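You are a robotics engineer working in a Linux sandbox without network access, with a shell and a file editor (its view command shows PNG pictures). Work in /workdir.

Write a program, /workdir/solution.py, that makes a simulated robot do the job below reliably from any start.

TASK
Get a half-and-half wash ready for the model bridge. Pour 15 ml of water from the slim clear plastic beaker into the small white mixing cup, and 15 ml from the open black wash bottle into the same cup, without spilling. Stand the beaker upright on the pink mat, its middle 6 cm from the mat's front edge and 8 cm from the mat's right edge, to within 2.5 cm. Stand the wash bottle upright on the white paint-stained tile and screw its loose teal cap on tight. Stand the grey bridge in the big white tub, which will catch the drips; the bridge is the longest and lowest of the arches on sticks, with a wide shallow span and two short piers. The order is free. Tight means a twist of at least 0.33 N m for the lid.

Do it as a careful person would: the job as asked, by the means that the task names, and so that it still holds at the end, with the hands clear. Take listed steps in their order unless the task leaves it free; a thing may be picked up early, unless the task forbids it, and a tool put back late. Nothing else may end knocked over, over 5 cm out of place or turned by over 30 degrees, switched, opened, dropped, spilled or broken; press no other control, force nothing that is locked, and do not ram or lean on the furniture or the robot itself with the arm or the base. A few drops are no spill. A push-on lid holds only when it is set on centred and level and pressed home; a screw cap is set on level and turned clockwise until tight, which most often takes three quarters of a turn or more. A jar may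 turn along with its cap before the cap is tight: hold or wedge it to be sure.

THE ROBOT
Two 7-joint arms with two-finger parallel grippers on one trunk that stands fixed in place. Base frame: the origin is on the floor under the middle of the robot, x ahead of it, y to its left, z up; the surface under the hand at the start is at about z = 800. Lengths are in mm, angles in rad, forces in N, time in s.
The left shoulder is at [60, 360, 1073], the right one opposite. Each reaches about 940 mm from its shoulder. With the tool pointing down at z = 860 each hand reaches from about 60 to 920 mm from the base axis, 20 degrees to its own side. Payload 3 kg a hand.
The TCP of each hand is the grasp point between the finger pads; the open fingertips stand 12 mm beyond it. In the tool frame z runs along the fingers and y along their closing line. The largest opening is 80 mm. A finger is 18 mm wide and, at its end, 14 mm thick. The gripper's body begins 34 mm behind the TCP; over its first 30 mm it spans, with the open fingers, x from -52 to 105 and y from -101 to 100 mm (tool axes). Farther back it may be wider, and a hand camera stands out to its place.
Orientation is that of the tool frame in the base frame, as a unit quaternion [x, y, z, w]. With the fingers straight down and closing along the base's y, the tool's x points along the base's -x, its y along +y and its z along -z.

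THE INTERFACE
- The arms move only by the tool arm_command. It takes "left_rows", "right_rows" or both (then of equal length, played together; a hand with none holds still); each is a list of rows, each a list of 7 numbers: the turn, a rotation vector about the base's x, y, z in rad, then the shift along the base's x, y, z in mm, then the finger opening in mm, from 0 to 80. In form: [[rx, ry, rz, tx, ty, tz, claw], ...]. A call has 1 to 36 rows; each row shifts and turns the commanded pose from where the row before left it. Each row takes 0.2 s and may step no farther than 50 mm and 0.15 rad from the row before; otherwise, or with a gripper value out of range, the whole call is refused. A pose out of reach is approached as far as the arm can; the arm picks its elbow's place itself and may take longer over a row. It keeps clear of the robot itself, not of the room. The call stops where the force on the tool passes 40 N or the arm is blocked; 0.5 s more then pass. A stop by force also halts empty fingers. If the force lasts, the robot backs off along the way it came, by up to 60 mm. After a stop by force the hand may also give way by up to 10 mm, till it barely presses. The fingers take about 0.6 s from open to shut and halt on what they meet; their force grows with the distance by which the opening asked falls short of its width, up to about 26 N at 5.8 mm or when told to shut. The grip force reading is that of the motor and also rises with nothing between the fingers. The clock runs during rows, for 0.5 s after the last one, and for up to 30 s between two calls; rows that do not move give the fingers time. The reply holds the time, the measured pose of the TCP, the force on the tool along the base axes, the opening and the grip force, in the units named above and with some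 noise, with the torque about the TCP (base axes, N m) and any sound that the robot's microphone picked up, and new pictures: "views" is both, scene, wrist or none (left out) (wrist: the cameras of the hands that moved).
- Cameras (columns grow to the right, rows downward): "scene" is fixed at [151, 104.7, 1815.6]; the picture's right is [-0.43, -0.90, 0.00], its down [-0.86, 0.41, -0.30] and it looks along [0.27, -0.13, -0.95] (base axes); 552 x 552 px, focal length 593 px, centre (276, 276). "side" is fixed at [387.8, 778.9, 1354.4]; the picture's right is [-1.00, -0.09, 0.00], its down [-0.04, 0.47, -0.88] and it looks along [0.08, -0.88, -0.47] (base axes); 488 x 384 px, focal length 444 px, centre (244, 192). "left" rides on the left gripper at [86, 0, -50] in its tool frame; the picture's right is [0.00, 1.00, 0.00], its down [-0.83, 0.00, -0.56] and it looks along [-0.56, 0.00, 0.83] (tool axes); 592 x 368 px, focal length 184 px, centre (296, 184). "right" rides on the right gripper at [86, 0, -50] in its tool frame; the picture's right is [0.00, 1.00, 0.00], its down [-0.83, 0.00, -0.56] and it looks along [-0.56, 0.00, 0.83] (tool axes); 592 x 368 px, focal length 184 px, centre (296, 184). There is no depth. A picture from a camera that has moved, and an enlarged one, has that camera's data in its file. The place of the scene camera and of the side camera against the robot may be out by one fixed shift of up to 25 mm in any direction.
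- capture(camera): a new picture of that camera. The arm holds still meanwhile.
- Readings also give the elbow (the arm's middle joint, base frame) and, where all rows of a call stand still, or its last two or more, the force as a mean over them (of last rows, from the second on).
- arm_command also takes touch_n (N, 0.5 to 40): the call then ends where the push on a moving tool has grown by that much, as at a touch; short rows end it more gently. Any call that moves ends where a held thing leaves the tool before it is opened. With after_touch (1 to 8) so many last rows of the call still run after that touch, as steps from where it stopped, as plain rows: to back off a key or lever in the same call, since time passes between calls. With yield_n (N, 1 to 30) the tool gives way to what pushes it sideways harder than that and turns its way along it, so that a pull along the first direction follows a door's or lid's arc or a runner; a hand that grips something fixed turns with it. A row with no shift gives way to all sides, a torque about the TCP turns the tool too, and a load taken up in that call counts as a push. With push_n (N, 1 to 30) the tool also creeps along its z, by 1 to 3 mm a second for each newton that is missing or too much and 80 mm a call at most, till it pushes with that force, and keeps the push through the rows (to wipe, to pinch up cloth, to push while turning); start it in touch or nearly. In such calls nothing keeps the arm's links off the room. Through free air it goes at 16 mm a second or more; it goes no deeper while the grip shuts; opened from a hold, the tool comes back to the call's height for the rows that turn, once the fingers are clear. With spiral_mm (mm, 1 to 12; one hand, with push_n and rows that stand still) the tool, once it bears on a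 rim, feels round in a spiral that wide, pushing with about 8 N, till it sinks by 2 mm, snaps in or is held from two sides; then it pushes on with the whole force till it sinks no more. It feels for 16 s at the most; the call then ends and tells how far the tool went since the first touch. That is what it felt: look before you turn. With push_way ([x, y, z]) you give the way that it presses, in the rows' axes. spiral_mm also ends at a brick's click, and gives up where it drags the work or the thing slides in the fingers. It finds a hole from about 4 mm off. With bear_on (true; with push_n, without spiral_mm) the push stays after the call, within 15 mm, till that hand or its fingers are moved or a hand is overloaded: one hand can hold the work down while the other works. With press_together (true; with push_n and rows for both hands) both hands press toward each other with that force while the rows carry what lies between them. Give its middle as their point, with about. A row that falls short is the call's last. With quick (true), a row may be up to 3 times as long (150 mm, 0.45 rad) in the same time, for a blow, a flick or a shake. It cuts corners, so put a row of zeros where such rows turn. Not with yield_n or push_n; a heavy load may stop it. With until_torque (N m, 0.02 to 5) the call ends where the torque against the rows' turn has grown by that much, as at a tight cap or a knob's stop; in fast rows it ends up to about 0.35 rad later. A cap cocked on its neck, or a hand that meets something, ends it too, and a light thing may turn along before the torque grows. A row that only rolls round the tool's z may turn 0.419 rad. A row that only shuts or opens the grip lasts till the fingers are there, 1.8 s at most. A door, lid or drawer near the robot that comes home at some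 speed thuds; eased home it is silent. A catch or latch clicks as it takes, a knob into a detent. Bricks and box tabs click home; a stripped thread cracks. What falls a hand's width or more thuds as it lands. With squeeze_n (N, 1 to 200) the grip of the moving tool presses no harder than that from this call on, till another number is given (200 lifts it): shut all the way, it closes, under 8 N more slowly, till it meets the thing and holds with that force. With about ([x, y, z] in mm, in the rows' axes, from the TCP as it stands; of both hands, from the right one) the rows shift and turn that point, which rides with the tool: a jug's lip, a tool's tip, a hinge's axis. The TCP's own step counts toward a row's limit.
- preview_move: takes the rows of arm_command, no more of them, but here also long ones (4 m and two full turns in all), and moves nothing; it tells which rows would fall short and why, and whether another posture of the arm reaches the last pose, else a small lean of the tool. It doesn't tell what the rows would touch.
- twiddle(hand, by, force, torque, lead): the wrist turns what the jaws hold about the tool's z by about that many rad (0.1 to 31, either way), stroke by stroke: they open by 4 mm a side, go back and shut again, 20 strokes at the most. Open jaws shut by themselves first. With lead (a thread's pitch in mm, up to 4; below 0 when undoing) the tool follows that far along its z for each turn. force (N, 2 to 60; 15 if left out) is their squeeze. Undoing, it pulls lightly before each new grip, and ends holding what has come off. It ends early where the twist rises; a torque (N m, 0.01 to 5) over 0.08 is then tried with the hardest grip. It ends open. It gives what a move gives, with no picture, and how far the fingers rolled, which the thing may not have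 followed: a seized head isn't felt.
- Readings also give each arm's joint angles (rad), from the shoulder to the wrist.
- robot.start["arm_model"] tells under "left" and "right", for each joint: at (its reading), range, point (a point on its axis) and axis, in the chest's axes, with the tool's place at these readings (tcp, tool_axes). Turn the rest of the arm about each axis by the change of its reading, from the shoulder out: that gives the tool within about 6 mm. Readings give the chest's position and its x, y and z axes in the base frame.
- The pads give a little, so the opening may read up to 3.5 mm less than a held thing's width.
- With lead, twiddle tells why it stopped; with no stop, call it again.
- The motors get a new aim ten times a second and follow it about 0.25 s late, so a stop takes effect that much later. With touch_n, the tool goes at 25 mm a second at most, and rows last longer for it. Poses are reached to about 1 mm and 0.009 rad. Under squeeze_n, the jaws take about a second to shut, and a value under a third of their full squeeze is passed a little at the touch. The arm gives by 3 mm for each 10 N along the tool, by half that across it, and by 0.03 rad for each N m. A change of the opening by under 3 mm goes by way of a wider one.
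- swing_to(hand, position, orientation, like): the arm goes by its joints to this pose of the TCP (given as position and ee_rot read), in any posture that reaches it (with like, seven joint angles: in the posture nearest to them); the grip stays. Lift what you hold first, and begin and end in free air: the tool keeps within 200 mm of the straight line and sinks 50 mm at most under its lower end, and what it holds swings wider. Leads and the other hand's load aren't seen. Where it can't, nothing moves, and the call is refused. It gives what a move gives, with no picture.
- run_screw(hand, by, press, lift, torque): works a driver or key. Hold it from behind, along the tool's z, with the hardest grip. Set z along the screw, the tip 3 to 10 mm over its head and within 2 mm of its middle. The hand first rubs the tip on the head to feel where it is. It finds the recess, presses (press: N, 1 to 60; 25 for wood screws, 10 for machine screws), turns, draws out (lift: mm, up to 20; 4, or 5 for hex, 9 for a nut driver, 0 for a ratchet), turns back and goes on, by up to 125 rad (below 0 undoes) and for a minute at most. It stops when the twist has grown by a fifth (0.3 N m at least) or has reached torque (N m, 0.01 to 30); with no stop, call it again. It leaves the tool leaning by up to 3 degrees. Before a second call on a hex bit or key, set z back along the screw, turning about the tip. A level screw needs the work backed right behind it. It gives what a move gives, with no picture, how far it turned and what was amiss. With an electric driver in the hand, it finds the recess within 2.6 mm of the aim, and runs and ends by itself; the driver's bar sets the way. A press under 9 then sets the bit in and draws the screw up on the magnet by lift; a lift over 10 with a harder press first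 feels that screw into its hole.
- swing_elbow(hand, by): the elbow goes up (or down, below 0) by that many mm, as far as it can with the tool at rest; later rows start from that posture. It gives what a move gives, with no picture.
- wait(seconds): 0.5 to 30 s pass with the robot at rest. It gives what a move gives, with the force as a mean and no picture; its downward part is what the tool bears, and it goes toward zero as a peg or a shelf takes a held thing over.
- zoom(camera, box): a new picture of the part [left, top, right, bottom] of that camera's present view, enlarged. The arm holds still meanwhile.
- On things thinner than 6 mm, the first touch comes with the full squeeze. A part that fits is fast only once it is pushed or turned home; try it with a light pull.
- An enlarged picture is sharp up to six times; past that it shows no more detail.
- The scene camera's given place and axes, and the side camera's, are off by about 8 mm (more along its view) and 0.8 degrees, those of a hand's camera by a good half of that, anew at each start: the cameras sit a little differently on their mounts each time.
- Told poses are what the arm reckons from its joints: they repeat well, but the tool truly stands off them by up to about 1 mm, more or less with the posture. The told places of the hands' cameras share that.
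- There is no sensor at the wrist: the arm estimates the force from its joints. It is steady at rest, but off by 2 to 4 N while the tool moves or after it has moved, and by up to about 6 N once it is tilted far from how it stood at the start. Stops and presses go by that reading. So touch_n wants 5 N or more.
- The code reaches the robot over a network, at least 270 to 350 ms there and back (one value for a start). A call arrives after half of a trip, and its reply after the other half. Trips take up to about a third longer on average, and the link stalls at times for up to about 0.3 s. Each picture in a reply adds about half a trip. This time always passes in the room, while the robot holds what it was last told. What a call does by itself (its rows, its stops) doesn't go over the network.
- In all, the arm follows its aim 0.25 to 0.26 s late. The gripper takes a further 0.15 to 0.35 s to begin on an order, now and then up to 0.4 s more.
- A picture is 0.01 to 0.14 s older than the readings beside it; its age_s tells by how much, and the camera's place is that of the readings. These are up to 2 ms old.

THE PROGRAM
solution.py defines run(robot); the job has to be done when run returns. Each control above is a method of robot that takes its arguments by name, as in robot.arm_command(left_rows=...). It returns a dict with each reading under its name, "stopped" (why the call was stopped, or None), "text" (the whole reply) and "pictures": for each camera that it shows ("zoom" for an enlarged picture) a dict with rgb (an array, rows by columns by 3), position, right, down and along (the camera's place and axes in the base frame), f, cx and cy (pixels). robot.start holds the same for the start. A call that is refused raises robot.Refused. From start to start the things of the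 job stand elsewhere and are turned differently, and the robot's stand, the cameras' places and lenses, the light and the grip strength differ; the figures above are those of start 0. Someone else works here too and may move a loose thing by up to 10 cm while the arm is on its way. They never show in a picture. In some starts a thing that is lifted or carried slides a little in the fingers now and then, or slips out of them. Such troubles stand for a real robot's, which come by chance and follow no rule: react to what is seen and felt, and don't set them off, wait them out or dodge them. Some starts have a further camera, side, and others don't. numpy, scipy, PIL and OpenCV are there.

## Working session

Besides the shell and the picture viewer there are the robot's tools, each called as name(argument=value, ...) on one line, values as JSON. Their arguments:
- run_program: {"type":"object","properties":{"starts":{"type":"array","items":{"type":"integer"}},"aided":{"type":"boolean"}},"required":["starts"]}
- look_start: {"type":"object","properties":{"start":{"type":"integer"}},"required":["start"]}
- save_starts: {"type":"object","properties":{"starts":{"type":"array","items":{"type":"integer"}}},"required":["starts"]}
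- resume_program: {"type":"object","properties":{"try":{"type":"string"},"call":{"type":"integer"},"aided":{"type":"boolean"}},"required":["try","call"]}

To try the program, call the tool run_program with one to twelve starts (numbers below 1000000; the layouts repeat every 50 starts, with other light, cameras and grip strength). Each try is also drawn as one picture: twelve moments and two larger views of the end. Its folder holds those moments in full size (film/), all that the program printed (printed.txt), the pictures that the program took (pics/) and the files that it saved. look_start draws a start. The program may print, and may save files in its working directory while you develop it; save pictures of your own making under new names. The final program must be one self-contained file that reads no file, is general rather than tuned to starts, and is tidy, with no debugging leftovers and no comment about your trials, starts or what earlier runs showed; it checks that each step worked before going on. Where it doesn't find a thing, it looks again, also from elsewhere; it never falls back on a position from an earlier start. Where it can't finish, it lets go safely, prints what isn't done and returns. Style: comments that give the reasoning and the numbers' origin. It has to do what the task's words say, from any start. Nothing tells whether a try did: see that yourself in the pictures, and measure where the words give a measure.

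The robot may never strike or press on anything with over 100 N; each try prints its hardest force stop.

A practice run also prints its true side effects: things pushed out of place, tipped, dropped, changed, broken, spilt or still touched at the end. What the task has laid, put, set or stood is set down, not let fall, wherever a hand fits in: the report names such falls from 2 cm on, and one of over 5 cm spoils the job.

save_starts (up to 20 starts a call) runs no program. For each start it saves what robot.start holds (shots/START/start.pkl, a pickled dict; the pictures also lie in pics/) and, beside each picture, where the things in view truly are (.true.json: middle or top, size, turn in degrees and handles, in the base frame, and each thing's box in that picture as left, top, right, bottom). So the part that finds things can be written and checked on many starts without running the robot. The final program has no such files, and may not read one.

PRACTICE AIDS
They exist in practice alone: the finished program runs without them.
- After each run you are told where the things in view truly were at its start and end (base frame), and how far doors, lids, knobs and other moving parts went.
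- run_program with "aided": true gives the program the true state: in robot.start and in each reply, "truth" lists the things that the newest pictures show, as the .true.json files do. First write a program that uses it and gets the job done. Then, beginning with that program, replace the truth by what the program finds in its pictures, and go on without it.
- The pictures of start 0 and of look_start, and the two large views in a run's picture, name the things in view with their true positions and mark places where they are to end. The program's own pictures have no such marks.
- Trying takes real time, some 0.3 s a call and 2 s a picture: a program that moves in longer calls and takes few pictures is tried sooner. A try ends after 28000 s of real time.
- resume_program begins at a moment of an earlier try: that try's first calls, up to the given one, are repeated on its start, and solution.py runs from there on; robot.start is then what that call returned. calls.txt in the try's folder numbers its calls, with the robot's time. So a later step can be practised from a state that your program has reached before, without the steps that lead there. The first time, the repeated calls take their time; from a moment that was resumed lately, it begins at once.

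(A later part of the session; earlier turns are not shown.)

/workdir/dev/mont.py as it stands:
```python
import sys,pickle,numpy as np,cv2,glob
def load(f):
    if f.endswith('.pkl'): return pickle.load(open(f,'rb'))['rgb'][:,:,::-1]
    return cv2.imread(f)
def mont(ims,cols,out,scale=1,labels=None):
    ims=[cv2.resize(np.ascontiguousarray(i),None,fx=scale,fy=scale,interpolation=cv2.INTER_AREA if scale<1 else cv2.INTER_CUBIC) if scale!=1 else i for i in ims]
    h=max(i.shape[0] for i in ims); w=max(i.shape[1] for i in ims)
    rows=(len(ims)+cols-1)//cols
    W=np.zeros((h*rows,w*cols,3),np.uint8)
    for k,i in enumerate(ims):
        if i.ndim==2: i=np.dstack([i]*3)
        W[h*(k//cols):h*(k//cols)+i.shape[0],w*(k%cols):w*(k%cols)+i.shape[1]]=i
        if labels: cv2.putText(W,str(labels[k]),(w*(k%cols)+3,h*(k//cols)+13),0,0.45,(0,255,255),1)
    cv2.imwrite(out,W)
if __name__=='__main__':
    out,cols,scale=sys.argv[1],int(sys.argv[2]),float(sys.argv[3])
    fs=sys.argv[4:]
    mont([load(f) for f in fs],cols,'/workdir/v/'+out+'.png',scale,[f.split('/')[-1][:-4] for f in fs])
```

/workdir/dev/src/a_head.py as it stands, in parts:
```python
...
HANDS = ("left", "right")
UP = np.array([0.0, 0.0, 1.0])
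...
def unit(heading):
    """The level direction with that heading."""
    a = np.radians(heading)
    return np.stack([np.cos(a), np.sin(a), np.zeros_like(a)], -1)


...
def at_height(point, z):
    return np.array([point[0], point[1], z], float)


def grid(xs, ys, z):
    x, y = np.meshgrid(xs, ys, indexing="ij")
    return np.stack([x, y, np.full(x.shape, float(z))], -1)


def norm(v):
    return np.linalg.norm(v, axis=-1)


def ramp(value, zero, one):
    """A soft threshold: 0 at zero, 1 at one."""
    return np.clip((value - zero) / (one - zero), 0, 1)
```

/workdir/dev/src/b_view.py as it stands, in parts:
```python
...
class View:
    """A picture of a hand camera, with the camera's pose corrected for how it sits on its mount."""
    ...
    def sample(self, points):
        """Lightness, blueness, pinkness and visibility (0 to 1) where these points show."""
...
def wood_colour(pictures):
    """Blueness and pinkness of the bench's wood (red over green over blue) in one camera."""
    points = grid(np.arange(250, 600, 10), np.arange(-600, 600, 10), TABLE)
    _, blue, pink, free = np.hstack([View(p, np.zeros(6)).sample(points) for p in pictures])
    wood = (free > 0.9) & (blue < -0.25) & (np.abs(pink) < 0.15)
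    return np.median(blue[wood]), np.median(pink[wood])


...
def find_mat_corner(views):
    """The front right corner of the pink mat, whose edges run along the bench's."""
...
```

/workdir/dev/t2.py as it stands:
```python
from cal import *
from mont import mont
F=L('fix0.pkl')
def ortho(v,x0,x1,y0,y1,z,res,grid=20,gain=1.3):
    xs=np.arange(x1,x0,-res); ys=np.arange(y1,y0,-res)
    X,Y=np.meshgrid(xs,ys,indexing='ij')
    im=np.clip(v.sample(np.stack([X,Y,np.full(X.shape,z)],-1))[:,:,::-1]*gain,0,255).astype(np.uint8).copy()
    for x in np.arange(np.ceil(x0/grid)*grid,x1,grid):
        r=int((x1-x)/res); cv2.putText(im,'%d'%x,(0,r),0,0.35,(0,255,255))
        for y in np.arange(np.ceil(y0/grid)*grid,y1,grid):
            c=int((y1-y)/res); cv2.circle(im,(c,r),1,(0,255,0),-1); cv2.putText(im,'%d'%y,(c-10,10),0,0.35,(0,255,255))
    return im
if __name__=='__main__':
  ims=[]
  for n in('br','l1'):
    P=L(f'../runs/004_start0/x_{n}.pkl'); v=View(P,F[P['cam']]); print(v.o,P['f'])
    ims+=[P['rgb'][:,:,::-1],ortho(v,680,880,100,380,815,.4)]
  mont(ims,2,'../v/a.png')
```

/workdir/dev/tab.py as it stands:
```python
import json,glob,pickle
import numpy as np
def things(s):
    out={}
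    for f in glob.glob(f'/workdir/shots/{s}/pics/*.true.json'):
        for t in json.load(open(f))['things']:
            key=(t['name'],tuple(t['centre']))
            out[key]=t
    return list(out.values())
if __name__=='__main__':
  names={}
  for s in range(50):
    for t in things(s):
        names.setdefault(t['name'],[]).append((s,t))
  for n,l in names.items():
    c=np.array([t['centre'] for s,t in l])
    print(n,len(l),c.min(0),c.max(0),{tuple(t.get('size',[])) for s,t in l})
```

View /workdir/v/a.png

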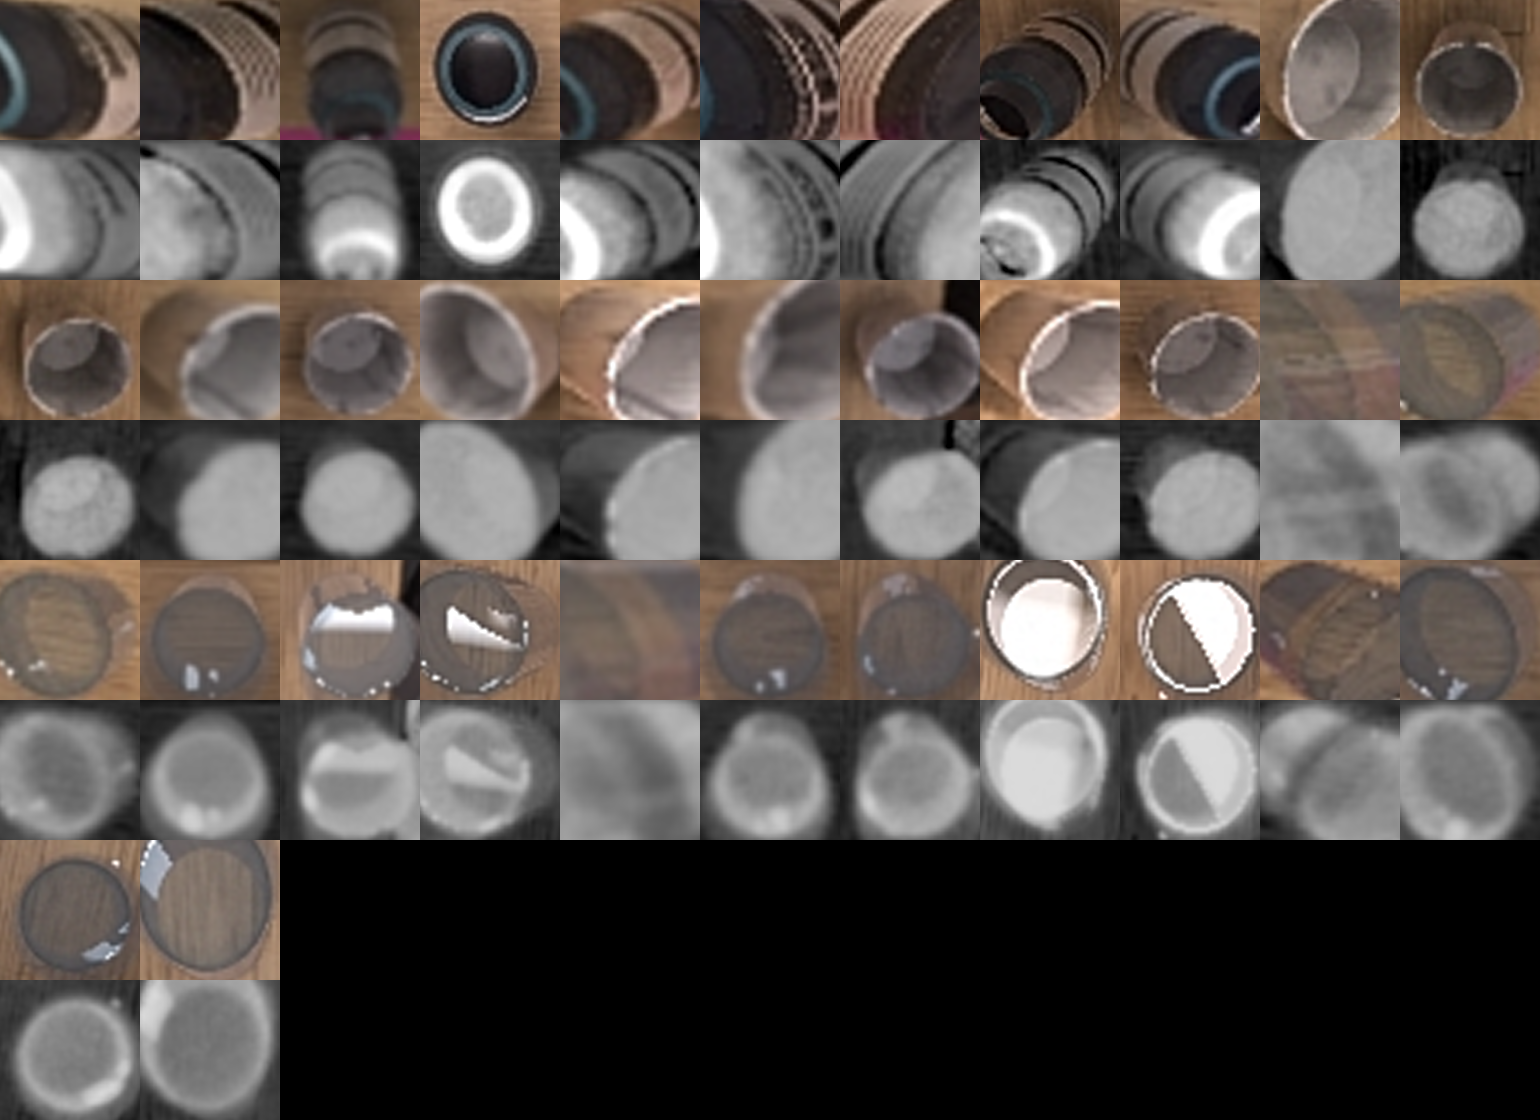

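```bash
cd /workdir/dev; cat > src/c_things.py <<'E'
# ---------------------------------------------------------------------------------- things

class Thing:
    """A thing of known shape and colour; place is the middle of its foot, once it is found.

    blue and dark are the ranges of its top's blueness and of how much darker that is than what
    lies around it. step is the change of blueness to expect across its outline.
    """

    yaws = np.zeros(1)

    def __init__(self, name, radius, height, blue, dark, step):
        self.name, self.radius, self.height = name, radius, height
        self.blue, self.dark, self.step = blue, dark, step
        self.place, self.yaw = None, 0.0

    def match(self, views, places, yaws, reach, limit=1.0):
        """How well the thing would explain the pictures (0 to 1) at each of these poses.

        The step is taken between points that lie reach pixels inside and outside the outline.
        """
        total, count = np.zeros((2, len(places)))
        for view in views:
            points, normals, weights, face = self.outline(view.origin, places, yaws)
            pixel = normals * (norm(points - view.origin) / view.f)[..., None]
            inside, outside = view.sample(points - reach * pixel), view.sample(points + reach * pixel)
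            seen = weights * inside[3] * outside[3]
            share = seen / (seen.sum(1, keepdims=True) + 1e-6)
            edge = (share * np.clip((inside[1] - outside[1]) / self.step, -0.3, limit)).sum(1)
            light, blue, _, free = view.sample(face)
            dark = (share * outside[0]).sum(1, keepdims=True) - light
            fits = ramp(np.abs(blue - np.clip(blue, *self.blue)), 0.08, 0)
            fits *= ramp(np.abs(dark - np.clip(dark, *self.dark)), 0.25, 0)
            trust = ramp(seen.sum(1) / weights.sum(1), 0.55, 0.85)
            total += trust * edge * (fits * free).sum(1) / (free.sum(1) + 1e-6)
            count += trust
        return total / np.maximum(count, min(len(views), 2))

    def search(self, views, places, yaws=None):
        """The best of these places and yaws, refined, and its match."""
        _, blue, _, free = np.stack([v.sample(places[:, None] + self.core) for v in views], 1)
        places = places[((blue > self.blue[0] - 0.1) * free).sum((0, 2)) > 0.65 * free.sum((0, 2))]
        if not len(places):
            return None, 0.0, 0.0
        yaws = self.yaws if yaws is None else yaws
        scores = np.array([self.match(views, places, np.full(len(places), yaw), 2.5) for yaw in yaws])
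        k, i = np.unravel_index(scores.argmax(), scores.shape)
        place, yaw = places[i], yaws[k]
        for pitch, reach in ((1.8, 2.0), (0.7, 1.2), (0.2, 1.0)):
            span = pitch * np.arange(-3, 4)
            turns = yaw + (span if len(self.yaws) > 1 else self.yaws)
            near = np.tile(place + grid(span, span, 0).reshape(-1, 3), (len(turns), 1))
            turns = np.repeat(turns, len(span) ** 2)
            best = self.match(views, near, turns, reach, 1.5).argmax()
            place, yaw = near[best], turns[best]
        return place, yaw, self.match(views, place[None], np.array([yaw]), 2.5)[0]


class Round(Thing):
    """A round thing. What shows of it clearly is a cone between two rings (radius, height)."""

    def __init__(self, name, radius, height, low, high, **colour):
        super().__init__(name, radius, height, **colour)
        self.low, self.high = low, high
        self.core = 0.6 * high[0] * unit(np.arange(0, 360, 45)) + high[1] * UP

    def outline(self, eye, places, yaws):
        """The far part of the upper ring, the near part of the lower and the two sides between."""
        (r0, z0), (r1, z1) = self.low, self.high
        away = places + z0 * UP - eye
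        level = np.hypot(away[:, :1], away[:, 1:2]) + 1e-6
        graze = np.arccos(np.clip(((r1 - r0) / (z1 - z0) * away[:, 2:] - r0) / level, -1, 1))
        ring = np.tile(np.linspace(-np.pi, np.pi, 36, endpoint=False), (len(places), 1))
        side, one = np.tile(np.linspace(0.1, 0.9, 6), (len(places), 1)), np.ones(6)
        angle = np.hstack([ring, graze * one, -graze * one]) + np.arctan2(away[:, 1:2], away[:, :1])
        rise = np.hstack([np.abs(ring) <= graze, side, side])[..., None]
        normals = unit(np.degrees(angle))
        points = places[:, None] + normals * (r0 + rise * (r1 - r0)) + (z0 + rise * (z1 - z0)) * UP
        length = np.sin(graze) * level / norm(away)[:, None] * (z1 - z0) / r1 * one
        return points, normals, np.hstack([np.ones_like(ring), length, length]), places[:, None] + self.core


class Flat(Thing):
    """A thing that lies flat, given by its corners about a point well inside it."""

    def __init__(self, name, corners, height, yaws, **colour):
        super().__init__(name, norm(np.array(corners, float)).max(), height, **colour)
        corners, points, normals = np.array([at_height(c, 0) for c in corners]), [], []
        sense = np.sign(np.cross(corners, np.roll(corners, -1, 0))[:, 2].sum())
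        for a, b in zip(corners, np.roll(corners, -1, 0)):
            n = max(1, int(norm(b - a) / 9))
            points += [a + (b - a) * (k + 0.5) / n for k in range(n)]
            normals += [sense * np.cross(b - a, UP) / norm(b - a)] * n
        self.yaws, self.points, self.normals = yaws, np.array(points), np.array(normals)
        self.core = (norm(self.points).min() - 6) * unit(np.arange(0, 360, 45)) + height * UP

    def outline(self, eye, places, yaws):
        """The upper edge of the sides that face away, the middle of those that face the camera."""
        axes = np.stack([unit(yaws), unit(yaws + 90)], 1)
        top = places[:, None] + self.points[:, :2] @ axes + self.height * UP
        normals = self.normals[:, :2] @ axes
        facing = ((top - eye) * normals).sum(-1, keepdims=True) < 0
        return top - facing * self.height / 2 * UP, normals, np.ones(top.shape[:2]), top - 6 * normals


E
cat > s5.py <<'E'
import pickle,time,sys
exec(''.join(open('src/'+f).read() for f in('a_head.py','b_view.py','c_things.py')))
L=lambda f:pickle.load(open(f,'rb'))
np.set_printoptions(precision=1,suppress=True,linewidth=170)
F=L('fix8b.pkl')
TH={'slop tub':Round('tub',52,80,(51.5,78),(52,80),blue=(.3,.5),dark=(-.5,.6),step=.2),'palette tile':Flat('tile',[(50,50),(-50,50),(-50,-50),(50,-50)],7,np.arange(0,90,7.5),blue=(.35,.6),dark=(-1.2,-.2),step=.35),
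'lid':Round('cap',17,16,(17,0),(17,16),blue=(.75,1.4),dark=(-.1,1),step=.6),'wash bottle':Round('bottle',22,90,(21.5,0),(21.5,58),blue=(.4,1.2),dark=(.45,2.5),step=.25),'mixing cup':Round('cup',24,42,(23.8,41),(24,42),blue=(.36,.52),dark=(-.5,.7),step=.33),'water beaker':Round('beaker',27.5,72,(23,0),(25,47),blue=(.2,.55),dark=(-1,.4),step=.22)}
for s in (1,3,7,10,13,17,18,36,41,47):
    S=L(f'../runs/008_start{s}/survey.pkl'); T=S['truth']; V=[View(p,*F[s,h]) for h in HANDS for p in S[h]]
    c=find_mat_corner(V); G=(c+grid(np.arange(-270,120,4),np.arange(-250,1050,4),0)).reshape(-1,3)
    print(s)
    for n,th in TH.items():
        t=time.time(); p,yaw,sc=th.search(V,G); tr=np.array(T[n]['centre']); dt=time.time()-t
        far=G[norm((G-tr)[:,:2])>45]; _,_,s2=th.search(V,far)
        one=[]
        for v in V:
            u=v.pixel(tr)
            if v.sample(tr[None])[3,0]>.9 and 30<u[0]<560 and u[1]>30 and norm(tr-v.origin)<1.5*(v.origin-tr)[2]:
                p1,_,s1=th.search([v],G[norm((G-tr)[:,:2])<130]); one.append('%.1f/%.2f'%(-1 if p1 is None else norm((p1-tr)[:2]),s1))
        print('  %-6s'%th.name,(p-tr)[:2],'%.2f other %.2f t %.1f'%(sc,s2,dt),*one)
E
python3 s5.py
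```

```text
1
  tub    [0.3 0. ] 0.92 other 0.19 t 0.5 0.3/0.92 0.9/0.97 0.2/0.91
  tile   [0.4 1. ] 1.00 other 0.11 t 2.5 0.5/1.00 0.4/1.00 0.8/1.00 1.3/1.00 0.9/1.00 2.1/1.00
  cap    [0.3 0.2] 0.94 other 0.00 t 0.3 1.6/1.00 1.7/0.84 0.7/0.89 0.3/0.97
  bottle [0.6 2.7] 0.71 other 0.08 t 0.5 2.3/0.77 2.3/0.67
  cup    [0.7 0.2] 0.92 other 0.51 t 0.6 0.6/1.00 0.2/0.97 0.2/0.98 0.6/0.90
  beaker [ 1.3 -1.9] 1.00 other 0.77 t 0.7 2.5/1.00 2.1/1.00 2.1/1.00
3
  tub    [0.7 0.2] 0.92 other 0.25 t 0.6 0.5/0.97 1.7/0.55 0.7/0.82 1.6/0.93
  tile   [0.7 0.1] 0.96 other 0.03 t 2.5 1.3/1.00 1.7/0.89 1.0/1.00 0.9/1.00 1.2/1.00 0.5/1.00
  cap    [ 1.  -0.9] 0.96 other 0.00 t 0.3 2.9/1.00 3.0/1.00 1.7/0.98 1.2/0.96
  bottle [ 1.5 -0.3] 0.71 other 0.09 t 0.5 6.9/0.73 0.4/0.73 3.0/0.74
  cup    [0.5 0.2] 0.96 other 0.34 t 0.6 0.6/0.84 0.9/1.00 0.2/1.00 1.4/0.99
  beaker [ 0.8 -1.5] 1.00 other 0.76 t 0.7 4.0/1.00 1.8/1.00 0.5/0.99
7
  tub    [-0.5  0.8] 0.95 other 0.20 t 0.6 0.3/0.95 4.5/0.29 0.8/1.00 1.1/0.92
  tile   [-0.1  0.7] 1.00 other 0.11 t 2.3 0.4/1.00 0.5/1.00 0.4/1.00 1.4/1.00 1.8/1.00
  cap    [-0.1 -0.5] 0.96 other 0.00 t 0.2 1.1/1.00 1.8/1.00 0.6/0.95 2.0/0.93
  bottle [0.1 2.5] 0.58 other 0.10 t 0.4 1.8/0.60 3.1/0.60 2.7/0.48 3.9/0.38 1.3/0.49
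  cup    [-0.2  0.3] 0.94 other 0.54 t 0.6 0.8/0.82 1.6/0.98 0.9/0.99 0.4/0.96
  beaker [ 0.2 -0.6] 1.00 other 0.80 t 0.8 0.4/1.00
10
  tub    [0.4 0.5] 0.91 other 0.07 t 0.5 0.3/0.92 14.0/0.13 0.2/0.94 3.4/0.46 0.5/0.84
  tile   [0.1 0.4] 0.98 other 0.19 t 0.7 0.2/0.99 0.5/1.00 0.6/1.00 0.9/1.00 0.4/0.59 0.6/1.00
  cap    [-0.1  0.1] 1.00 other 0.00 t 0.3 1.0/1.00 2.5/1.00 0.3/1.00 2.3/1.00 0.1/1.00
  bottle [0.7 0.7] 0.69 other 0.14 t 0.4 3.6/0.73 3.3/0.23 5.2/0.26 1.3/0.75
  cup    [ 0.1 -0.5] 0.90 other 0.35 t 0.4 1.5/0.87 2.1/0.93 0.3/0.92 1.2/0.99 0.3/0.99 0.7/0.99
  beaker [ 0.7 -0.6] 0.87 other 0.73 t 0.7 0.3/1.00 2.5/1.00 0.4/0.77
13
  tub    [-0.1  0.6] 0.63 other 0.21 t 0.5 0.9/0.88 0.6/0.36 0.7/0.69 19.8/0.13
  tile   [-0.1  0.9] 0.99 other 0.13 t 2.6 0.9/1.00 1.5/1.00 1.1/0.48 0.6/1.00 0.1/1.00 1.6/1.00
  cap    [-0.3  0.4] 0.95 other 0.00 t 0.3 0.7/1.00 0.4/1.00 2.1/0.83 0.6/0.92 0.6/1.00
  bottle [1.  0.8] 0.67 other 0.08 t 0.4 1.0/0.87 2.4/0.60 2.4/0.47
  cup    [-0.1  0.5] 0.95 other 0.43 t 0.5 0.8/0.98 1.6/0.92 0.9/0.98 0.5/0.98 0.1/0.99
  beaker [-0.2  0.2] 0.93 other 0.76 t 0.7 1.1/1.00 0.7/0.84 0.6/0.99 0.8/0.88
17
  tub    [ 0.5 -0.9] 0.97 other 0.19 t 0.5 1.4/0.94 2.0/0.70 1.0/1.00
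  tile   [ 0.3 -1.3] 0.92 other 0.16 t 1.9 1.3/0.95 1.6/0.90 1.3/0.95
  cap    [ 0.1 -1.2] 0.97 other 0.00 t 0.3 1.2/1.00 0.6/0.90 1.7/0.98 3.5/0.92
  bottle [ 1.1 -2.3] 0.69 other 0.15 t 0.5 4.0/0.75 2.2/0.67 0.6/0.83 5.1/0.64 6.8/0.67
  cup    [ 0.3 -1.9] 0.97 other 0.42 t 0.6 2.1/0.93 1.8/0.98 1.6/1.00 5.2/0.64
  beaker [ 1.2 -2.1] 0.99 other 0.75 t 0.7 4.2/1.00 1.9/0.99
18
  tub    [-0.7 -0.1] 0.94 other 0.15 t 0.3 1.1/0.70 0.7/0.71 0.8/1.00 0.8/0.91 2.5/0.12
  tile   [0.5 0. ] 1.00 other 0.10 t 0.6 0.3/1.00 0.1/1.00 0.4/1.00 1.0/1.00 1.0/1.00
  cap    [ 0.3 -1.2] 0.96 other 0.00 t 0.3 0.7/1.00 2.8/1.00 1.6/0.95 0.9/1.00 1.9/0.97
  bottle [-1.   0.1] 0.79 other 0.22 t 0.3 2.4/0.69 1.8/0.82 1.1/0.77 1.1/0.94 1.7/0.77 2.8/0.79
  cup    [-0.4  0.1] 0.88 other 0.38 t 0.3 0.7/0.89 0.5/0.98 0.7/0.99 2.2/0.63
  beaker [ 0.7 -0.1] 0.97 other 0.81 t 0.5 1.5/1.00 78.6/1.00 0.5/0.87 2.5/1.00 1.1/0.97
36
  tub    [-0.1  0.4] 0.83 other 0.22 t 0.4 0.3/0.96 0.8/0.72 0.7/0.57 1.9/0.92
  tile   [-0.5  0.7] 0.84 other 0.19 t 1.7 0.8/0.96 3.2/0.51 0.9/1.00 2.1/1.00 3.1/0.69
  cap    [ 0.1 -0.9] 0.64 other 0.00 t 0.2 1.7/1.00 0.7/0.98 2.7/1.00 1.0/0.85
  bottle [-1.  -0.1] 0.62 other 0.17 t 0.4 3.7/0.85 3.7/0.75 5.3/0.44 5.1/0.54 2.1/0.70 4.7/0.60
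  cup    [-0.3  0.2] 0.95 other 0.33 t 0.6 0.8/0.87 1.0/0.99 1.0/0.99 0.5/0.99
  beaker [-0.1  0.5] 0.91 other 0.77 t 0.8 0.5/1.00 0.7/0.79 1.2/0.94 0.9/0.86
41
  tub    [0.4 0.5] 0.88 other 0.17 t 0.5 0.4/1.00 0.8/0.84 134.5/0.26 0.9/0.83
  tile   [0.1 0.2] 0.95 other 0.20 t 2.3 0.4/1.00 0.1/1.00 0.6/0.98 0.0/1.00
  cap    [0.1 0.3] 0.99 other 0.00 t 0.2 2.9/0.99 0.3/0.98 2.5/1.00 1.2/0.98
  bottle [-0.1 -0.4] 0.66 other 0.17 t 0.3 4.3/0.76 3.1/0.86 1.1/0.65 0.9/0.54
  cup    [0.3 0.1] 0.88 other 0.40 t 0.4 0.6/0.86 0.1/0.97 0.1/0.97 0.3/0.99
  beaker [0.8 0.1] 0.92 other 0.71 t 0.6 3.1/0.93 0.5/1.00 3.5/1.00 1.1/0.99
47
  tub    [-0.8  0.3] 0.96 other 0.14 t 0.4 0.4/0.94 56.1/0.08 1.0/0.97 0.9/0.96 1.2/0.56
  tile   [0.2 0.9] 1.00 other 0.13 t 1.3 1.0/1.00 0.5/1.00 0.2/1.00 0.8/1.00
  cap    [ 0.1 -0.5] 0.98 other 0.00 t 0.2 1.9/0.97 2.5/0.82 1.7/0.95 0.3/1.00 2.6/1.00
  bottle [0.4 1.2] 0.62 other 0.03 t 0.2 2.3/0.75 7.3/0.91 2.1/0.69 1.5/0.62
  cup    [0.2 0. ] 0.92 other 0.30 t 0.3 0.5/0.80 0.6/1.00 0.5/0.99 0.4/0.96 0.2/0.98
  beaker [ 0.8 -0.9] 0.99 other 0.78 t 0.5 0.9/0.96 3.2/1.00 0.9/0.99 1.4/0.99 0.9/0.99
```

```bash
cd /workdir/dev; cat > s7.py <<'E'
import pickle,time,sys
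exec(''.join(open('src/'+f).read() for f in('a_head.py','b_view.py','c_things.py')))
from mont import mont
from tab import things
L=lambda f:pickle.load(open(f,'rb'))
F=L('fix8b.pkl'); ims=[]
seen={}
for s in range(50):
    T=things(s); m=[t for t in T if t['name']=='craft mat'][0]; c=np.array(m['centre'])-[300,470,792]
    for t in T:
        if t['name'] in('water beaker','wash bottle','palette tile','slop tub') or (t['name']=='mixing cup' and t['centre'][0]<c[0]+100): continue
        k=(t['name'],tuple(((np.array(t['centre'])-c)/20).round()))
        seen.setdefault(k,((np.array(t['centre'])-c).tolist(),t.get('size'),t.get('yaw'),t.get('foot_top_z')))
for k,v in sorted(seen.items()): print(k[0],*v)
def line(im,v,P,col=(0,255,0)):
    P=np.array(P,float); Q=np.vstack([np.linspace(a,b,30) for a,b in zip(P,P[1:])]); Q=Q[((Q-v.origin)@v.axes)[:,2]>10]
    for u in v.pixel(Q): cv2.circle(im,tuple(np.int32(u*1.4+.2)),1,col,-1)
for s,h,i in((1,'left',0),(1,'right',0),(1,'left',2),(1,'left',3),(1,'right',4),(10,'right',3)):
    S=L(f'../runs/008_start{s}/survey.pkl'); c=np.array(S['truth']['craft mat']['centre'])-[300,470,792]
    v=View(S[h][i],*F[s,h]); im=cv2.resize(v.rgb[:,:,::-1],None,fx=1.4,fy=1.4)
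    for y in(495,910): line(im,v,c+[[335,y,806],[35,y,806],[35,y,932],[170,y,1161],[400,y,1161]])
    line(im,v,c+[[170,495,1161],[170,910,1161]]); ims.append(im)
mont(ims,2,'../v/a.png')
E
python3 s7.py
```

```text
airbrush [123.0, 1000.0, 842.0] [44.0, 145.0, 84.0] -90.0 [800.0, 884.0]
airbrush trigger [117.0, 1000.0, 893.0] None None None
booth fan switch [206.0, 592.0, 1181.0] None None None
booth light switch [220.0, 538.0, 1181.0] None None None
craft mat [300.0, 470.0, 792.0] [940.0, 600.0, 20.0] -90.0 [782.0, 802.0]
flat paintbrush [155.0, 110.0, 806.0] [190.0, 12.0, 10.0] 86.0 [800.0, 813.0]
left-hand brick wing wall [95.0, 276.0, 806.0] [56.0, 136.0, 9.0] -87.0 [802.0, 811.0]
left-hand brick wing wall [242.0, 262.0, 806.0] [56.0, 136.0, 9.0] -92.0 [802.0, 811.0]
left-hand brick wing wall [232.0, 773.0, 811.0] [58.0, 121.0, 9.0] -121.0 [807.0, 816.0]
left-hand stone wing wall [187.0, 835.0, 811.0] [56.0, 119.0, 9.0] -85.0 [807.0, 816.0]
left-hand stone wing wall [239.0, 423.0, 806.0] [56.0, 136.0, 9.0] -94.0 [802.0, 811.0]
lid [-180.0, 620.0, 808.0] [34.0, 34.0, 16.0] -90.0 [800.0, 816.0]
low model bridge arch [271.0, 609.0, 810.0] [153.0, 116.0, 18.0] -104.0 [794.0, 825.0]
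mixing cup [210.0, 60.0, 823.0] [48.0, 47.0, 42.0] -70.0 [802.0, 844.0]
right-hand brick wing wall [90.0, 346.0, 806.0] [56.0, 136.0, 9.0] -93.0 [802.0, 811.0]
right-hand stone wing wall [95.0, 418.0, 806.0] [56.0, 136.0, 9.0] -88.0 [802.0, 811.0]
right-hand stone wing wall [240.0, 327.0, 806.0] [56.0, 136.0, 9.0] -87.0 [802.0, 811.0]
rinse jar [260.0, -70.0, 842.0] [70.0, 70.0, 84.0] -90.0 [800.0, 884.0]
stone tunnel portal [378.0, 705.0, 833.0] [123.0, 68.0, 10.0] -92.0 [804.0, 862.0]
```

View /workdir/v/a.png

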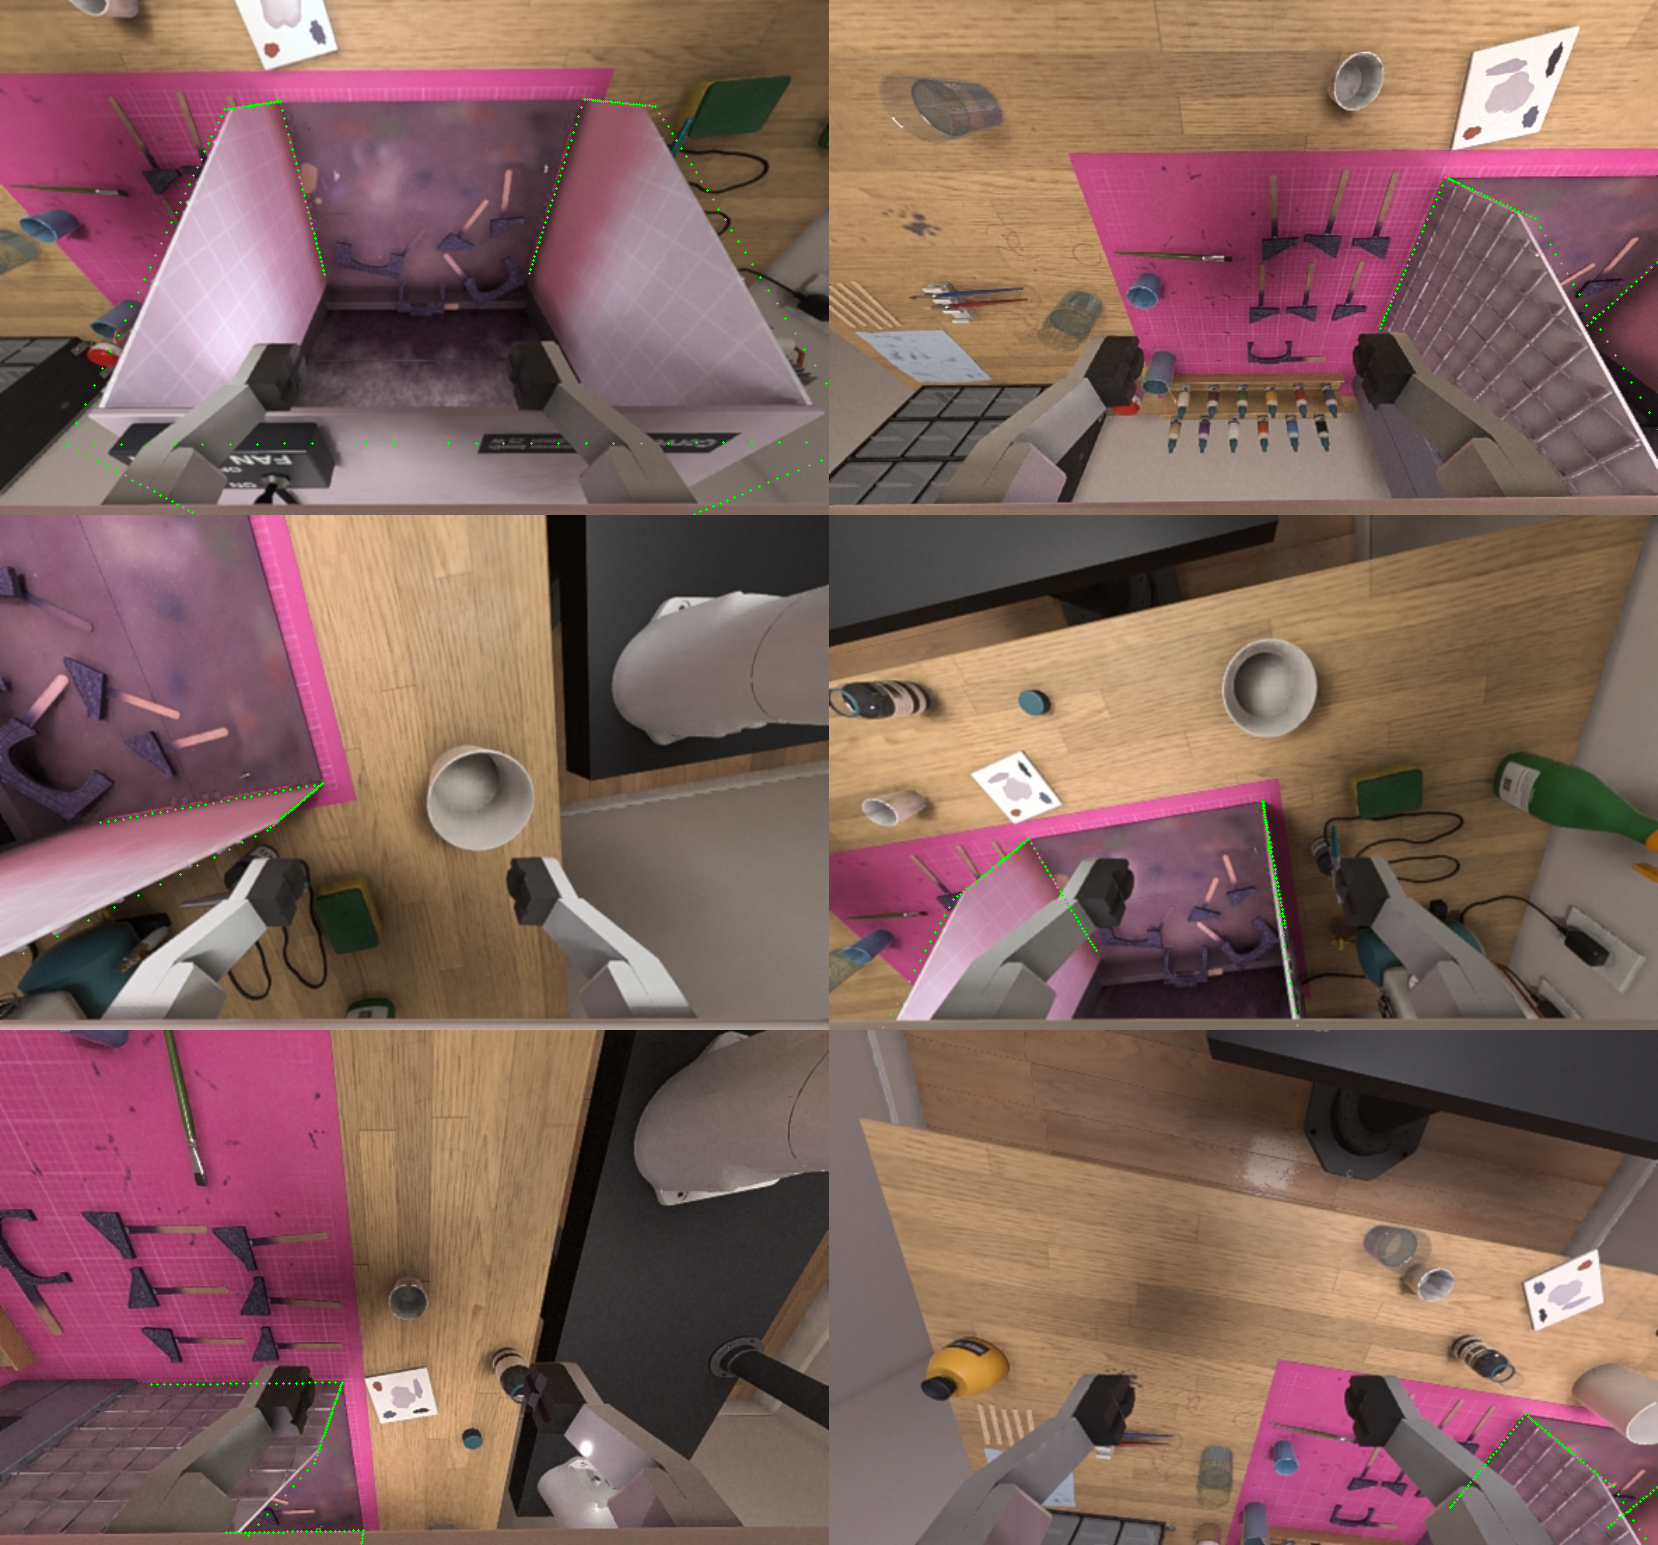

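```bash
cd /workdir/dev; cat > s8.py <<'E'
import pickle,time,sys
exec(''.join(open('src/'+f).read() for f in('a_head.py','b_view.py','c_things.py')))
L=lambda f:pickle.load(open(f,'rb'))
F=L('fix8b.pkl')
def pt(s,h,i,u,w,ax,val):
    S=L(f'../runs/008_start{s}/survey.pkl'); c=np.array(S['truth']['craft mat']['centre'])-[300,470,792]
    v=View(S[h][i],*F[s,h]); d=v.axes@np.r_[(np.array([u%829,w%515])/1.4-v.centre)/v.f,1]; o=v.origin-c
    return (o+d*(val-o[ax])/d[ax]).round()
print('wall',pt(1,'left',0,105,408,1,495),pt(1,'left',0,812,408,1,910),pt(1,'left',0,228,110,1,495),pt(1,'left',0,657,106,1,910),pt(1,'right',0,1519,215,1,495),pt(1,'right',0,1657,465,1,495))
print('back',pt(1,'left',0,326,277,2,806),pt(1,'left',0,330,293,2,806),pt(1,'left',0,330,310,1,510))
print('switchbox',pt(1,'left',0,125,425,0,185),pt(1,'left',0,325,422,0,185),pt(1,'left',0,335,480,0,220))
print('sponge',pt(1,'left',3,1390,795,2,830),'spray',pt(1,'left',3,1520,785,2,800),'yellow',pt(10,'right',3,985,1362,2,800),'rest',pt(1,'right',0,950,302,2,810),pt(1,'right',0,1025,298,2,810))
P=L('../runs/011_start0/x_b0z.pkl'); F0=L('fix0.pkl'); v=View(P,F0['left'])
import t2,cal
from mont import mont
ims=[t2.ortho(cal.View(L(f'../runs/011_start0/x_{n}.pkl'),F0['left']),*a) for n,a in(('b0z',(715,855,105,305,817,.25,10)),('b0',(520,940,80,520,815,.6,40)))]
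print(v.origin)
w=(-.52,-.02); v=View(L('../runs/011_start0/x_b0.pkl'),F0['left'],w,42); v.sample(np.zeros((1,3)))
ims+=[np.clip(v._maps[...,1]*350*(.5+.5*v._maps[...,3]),0,255).astype(np.uint8)]
for p in ([810,236,818],[780,145,815],[750,200,806],[830,170,806],[750,272,808]): print(v.sample(np.array([p],float)).T.round(2))
mont(ims,2,'../v/a.png')
E
python3 s8.py
```

```text
wall [ 172.  495. 1142.] [ 173.  910. 1143.] [ 36. 495. 926.] [ 35. 910. 933.] [ 38. 495. 917.] [ 140.  495. 1087.]
back [343. 497. 806.] [387. 497. 806.] [387. 510. 856.]
switchbox [ 185.  502. 1146.] [ 185.  623. 1144.] [ 220.  627. 1163.]
sponge [  46. 1101.  830.] spray [  84. 1322.  800.] yellow [ 103. -512.  800.] rest [ 249. -301.  810.] [ 241. -164.  810.]
[ 692.94428843  249.89588234 1002.03041836]
[[4.29 0.53 0.32 1.  ]]
[[4.07 0.51 0.34 1.  ]]
[[4.58 0.27 0.31 1.  ]]
[[4.3  0.21 0.33 1.  ]]
[[4.29 0.24 0.29 1.  ]]
```

View /workdir/v/a.png

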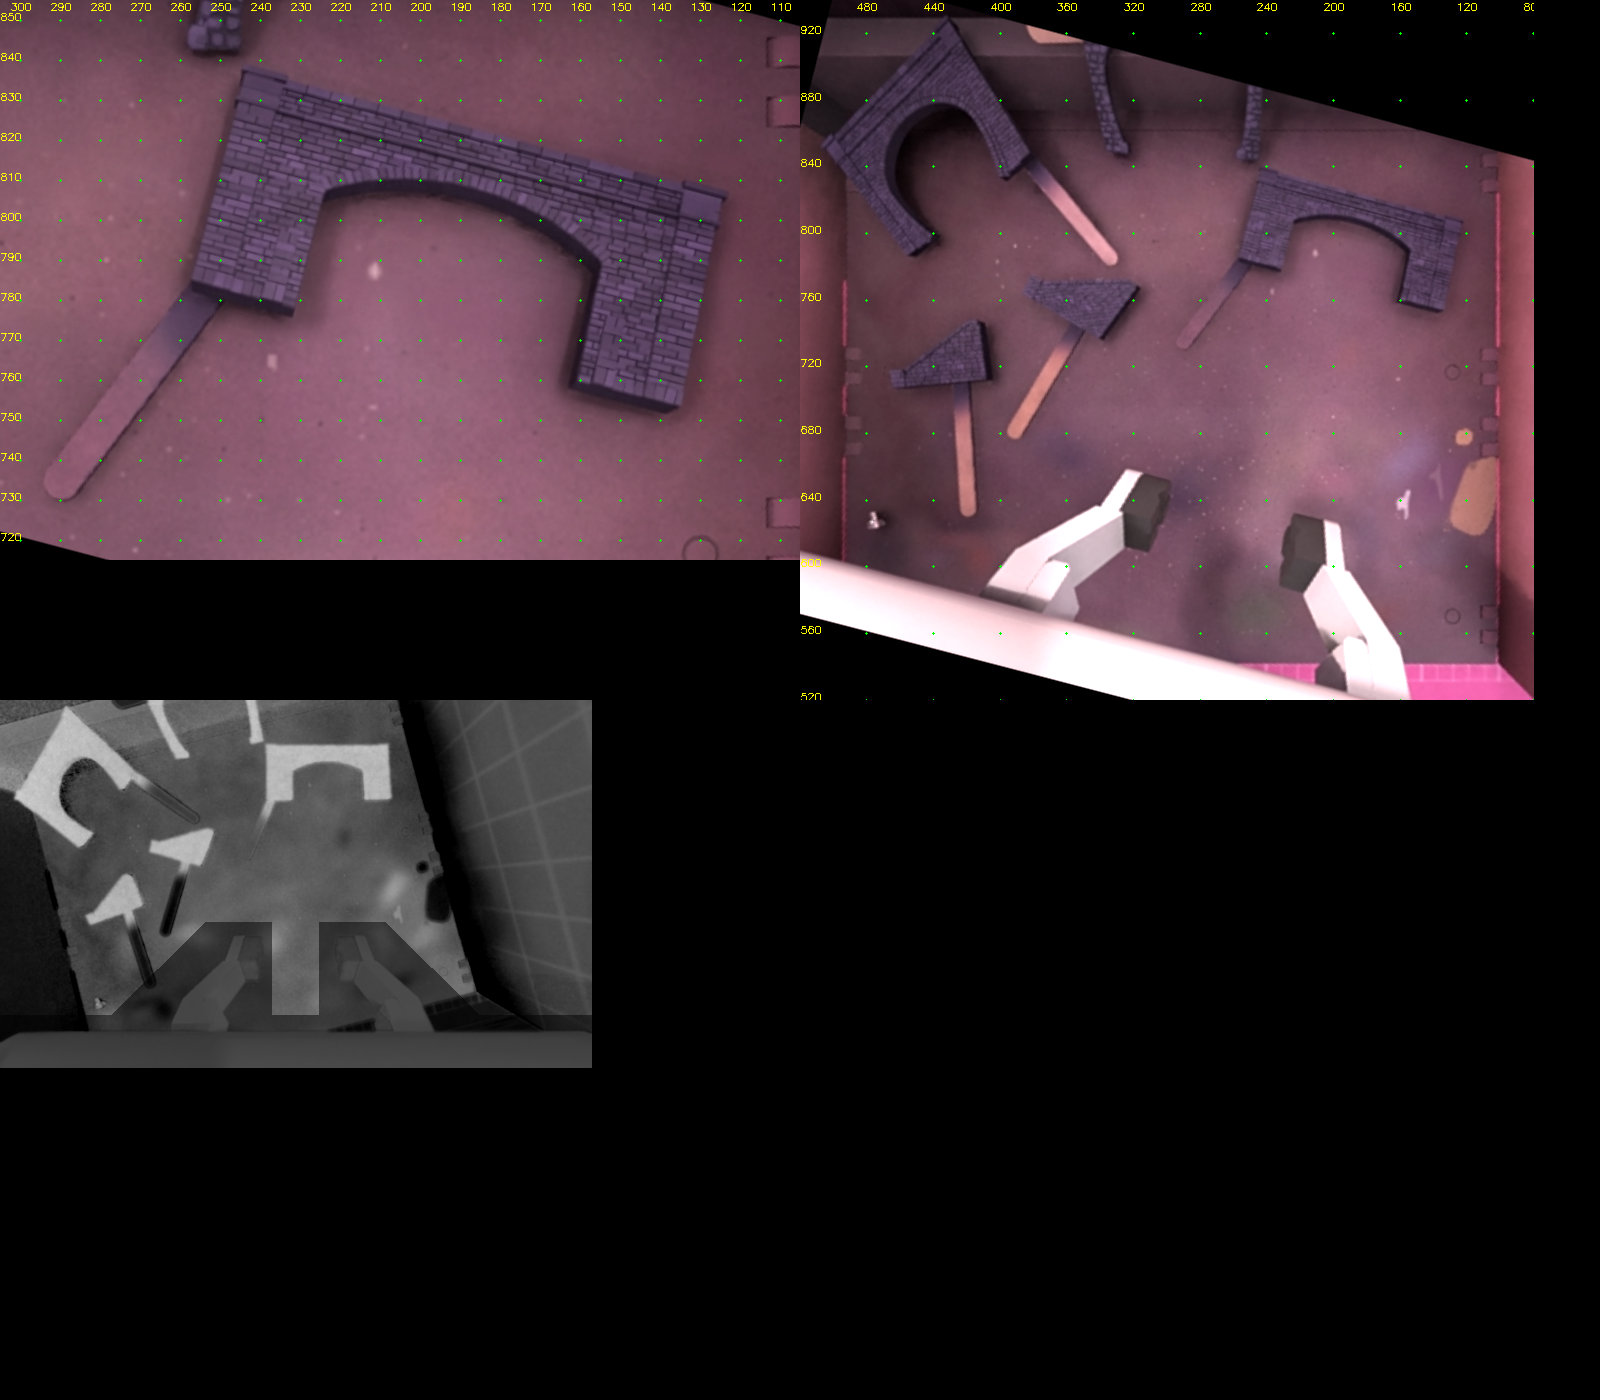

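```bash
cd /workdir/dev; cat > s9.py <<'E'
import pickle,time,sys
exec(''.join(open('src/'+f).read() for f in('a_head.py','b_view.py','c_things.py')))
from mont import mont
L=lambda f:pickle.load(open(f,'rb'))
F=L('fix8b.pkl'); ims={}
for s in (1,3,7,10,13,17,18,36,41,47):
    S=L(f'../runs/008_start{s}/survey.pkl'); T=S['truth']; V=[View(p,*F[s,h]) for h in HANDS for p in S[h]]
    for n in('water beaker','wash bottle'):
        c=np.array(T[n]['centre']); best=None
        for v in V:
            if v.sample(c+np.array([[0,0,-45],[0,0,45],[25,0,0],[-25,0,0],[0,25,0],[0,-25,0.]]))[3].min()>.9:
                sc=norm(v.pixel(c+UP)-v.pixel(c))
                if best is None or sc>best[0]: best=sc,v
        v=best[1]; d=at_height(c-v.origin,0); d/=norm(d); e=np.cross(d,UP)
        G=at_height(c,800)+np.arange(-40,40,.5)[None,:,None]*e+np.arange(110,-30,-.5)[:,None,None]*UP
        uv=v.pixel(G).astype(np.float32); im=cv2.remap(v.rgb,uv,None,2)[:,:,::-1]; im=np.clip(im*1.3,0,255).astype(np.uint8).copy()
        r,z=(25,47.5) if 'beaker' in n else (21,57.5)
        for p in at_height(c,800+z)+r*unit(np.arange(0,360,20.)):
            q=v.origin+(p-v.origin)*((c-v.origin)@d)/((p-v.origin)@d); cv2.circle(im,(int(((q-c)@e+40)*2),int((910-q[2])*2)),1,(0,255,0),-1)
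        ims.setdefault(n,[]).append(im)
mont(sum(ims.values(),[]),10,'../v/a.png')
E
python3 s9.py
```

```text
(no output)
```

View /workdir/v/a.png

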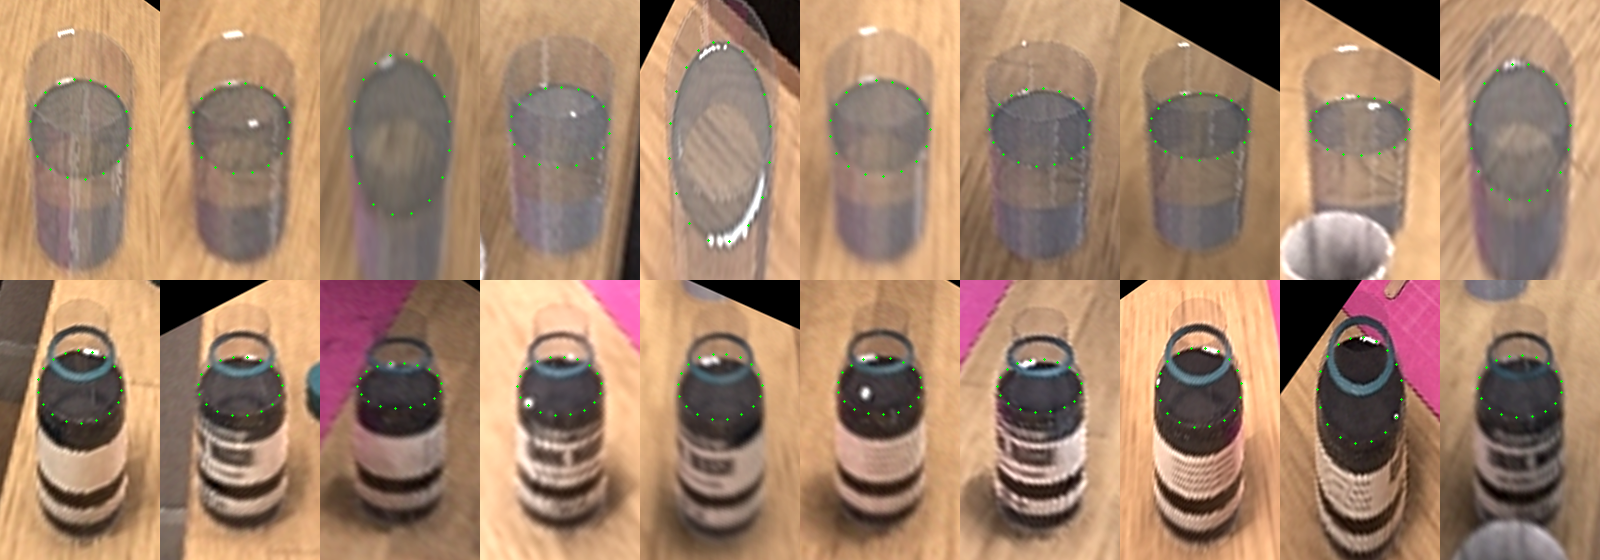

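```bash
cd /workdir/dev; cat > s10.py <<'E'
import pickle,time,sys
exec(''.join(open('src/'+f).read() for f in('a_head.py','b_view.py','c_things.py')))
from mont import mont
L=lambda f:pickle.load(open(f,'rb'))
F=L('fix0.pkl'); ims=[]
w=wood_colour([L(f'../runs/005_start0/x_cal_right{i}.pkl') for i in range(5)])
g=lambda a:np.clip(a,0,255).astype(np.uint8)
for n in 'b42 b52 b_end d72 d_end'.split():
    v=View(L(f'../runs/006_start0/x_{n}.pkl'),F['right'],w,53); c=np.array([437,-228,800.])
    z=np.arange(48,-6,-.25); h=np.degrees(np.arctan2(*(c-v.origin)[1::-1])); print(n,(v.origin-c).round(),v.f)
    G=c+unit(h+np.arange(-180,180,1.))[None]*(18+5*z/42)[:,None,None]+z[:,None,None]*UP
    l,b,p,f=v.sample(G); k=.62
    ims+=[cv2.resize(g(v.rgb[:,:,::-1]*1.5),None,fx=k,fy=k),cv2.resize(g(v._maps[...,1]*300),None,fx=k,fy=k),g(128+(l-np.median(l))*300),g(128+(b-np.median(b))*1200)]
mont(ims,4,'../v/a.png')
E
python3 s10.py
```

```text
b42 [  4.  15. 121.] 493.3
b52 [  5.  25. 116.] 482.8
b_end [  5.  11. 126.] 515.9
d72 [ 6. 33. 84.] 352.0
d_end [  5.  22. 102.] 409.6
```

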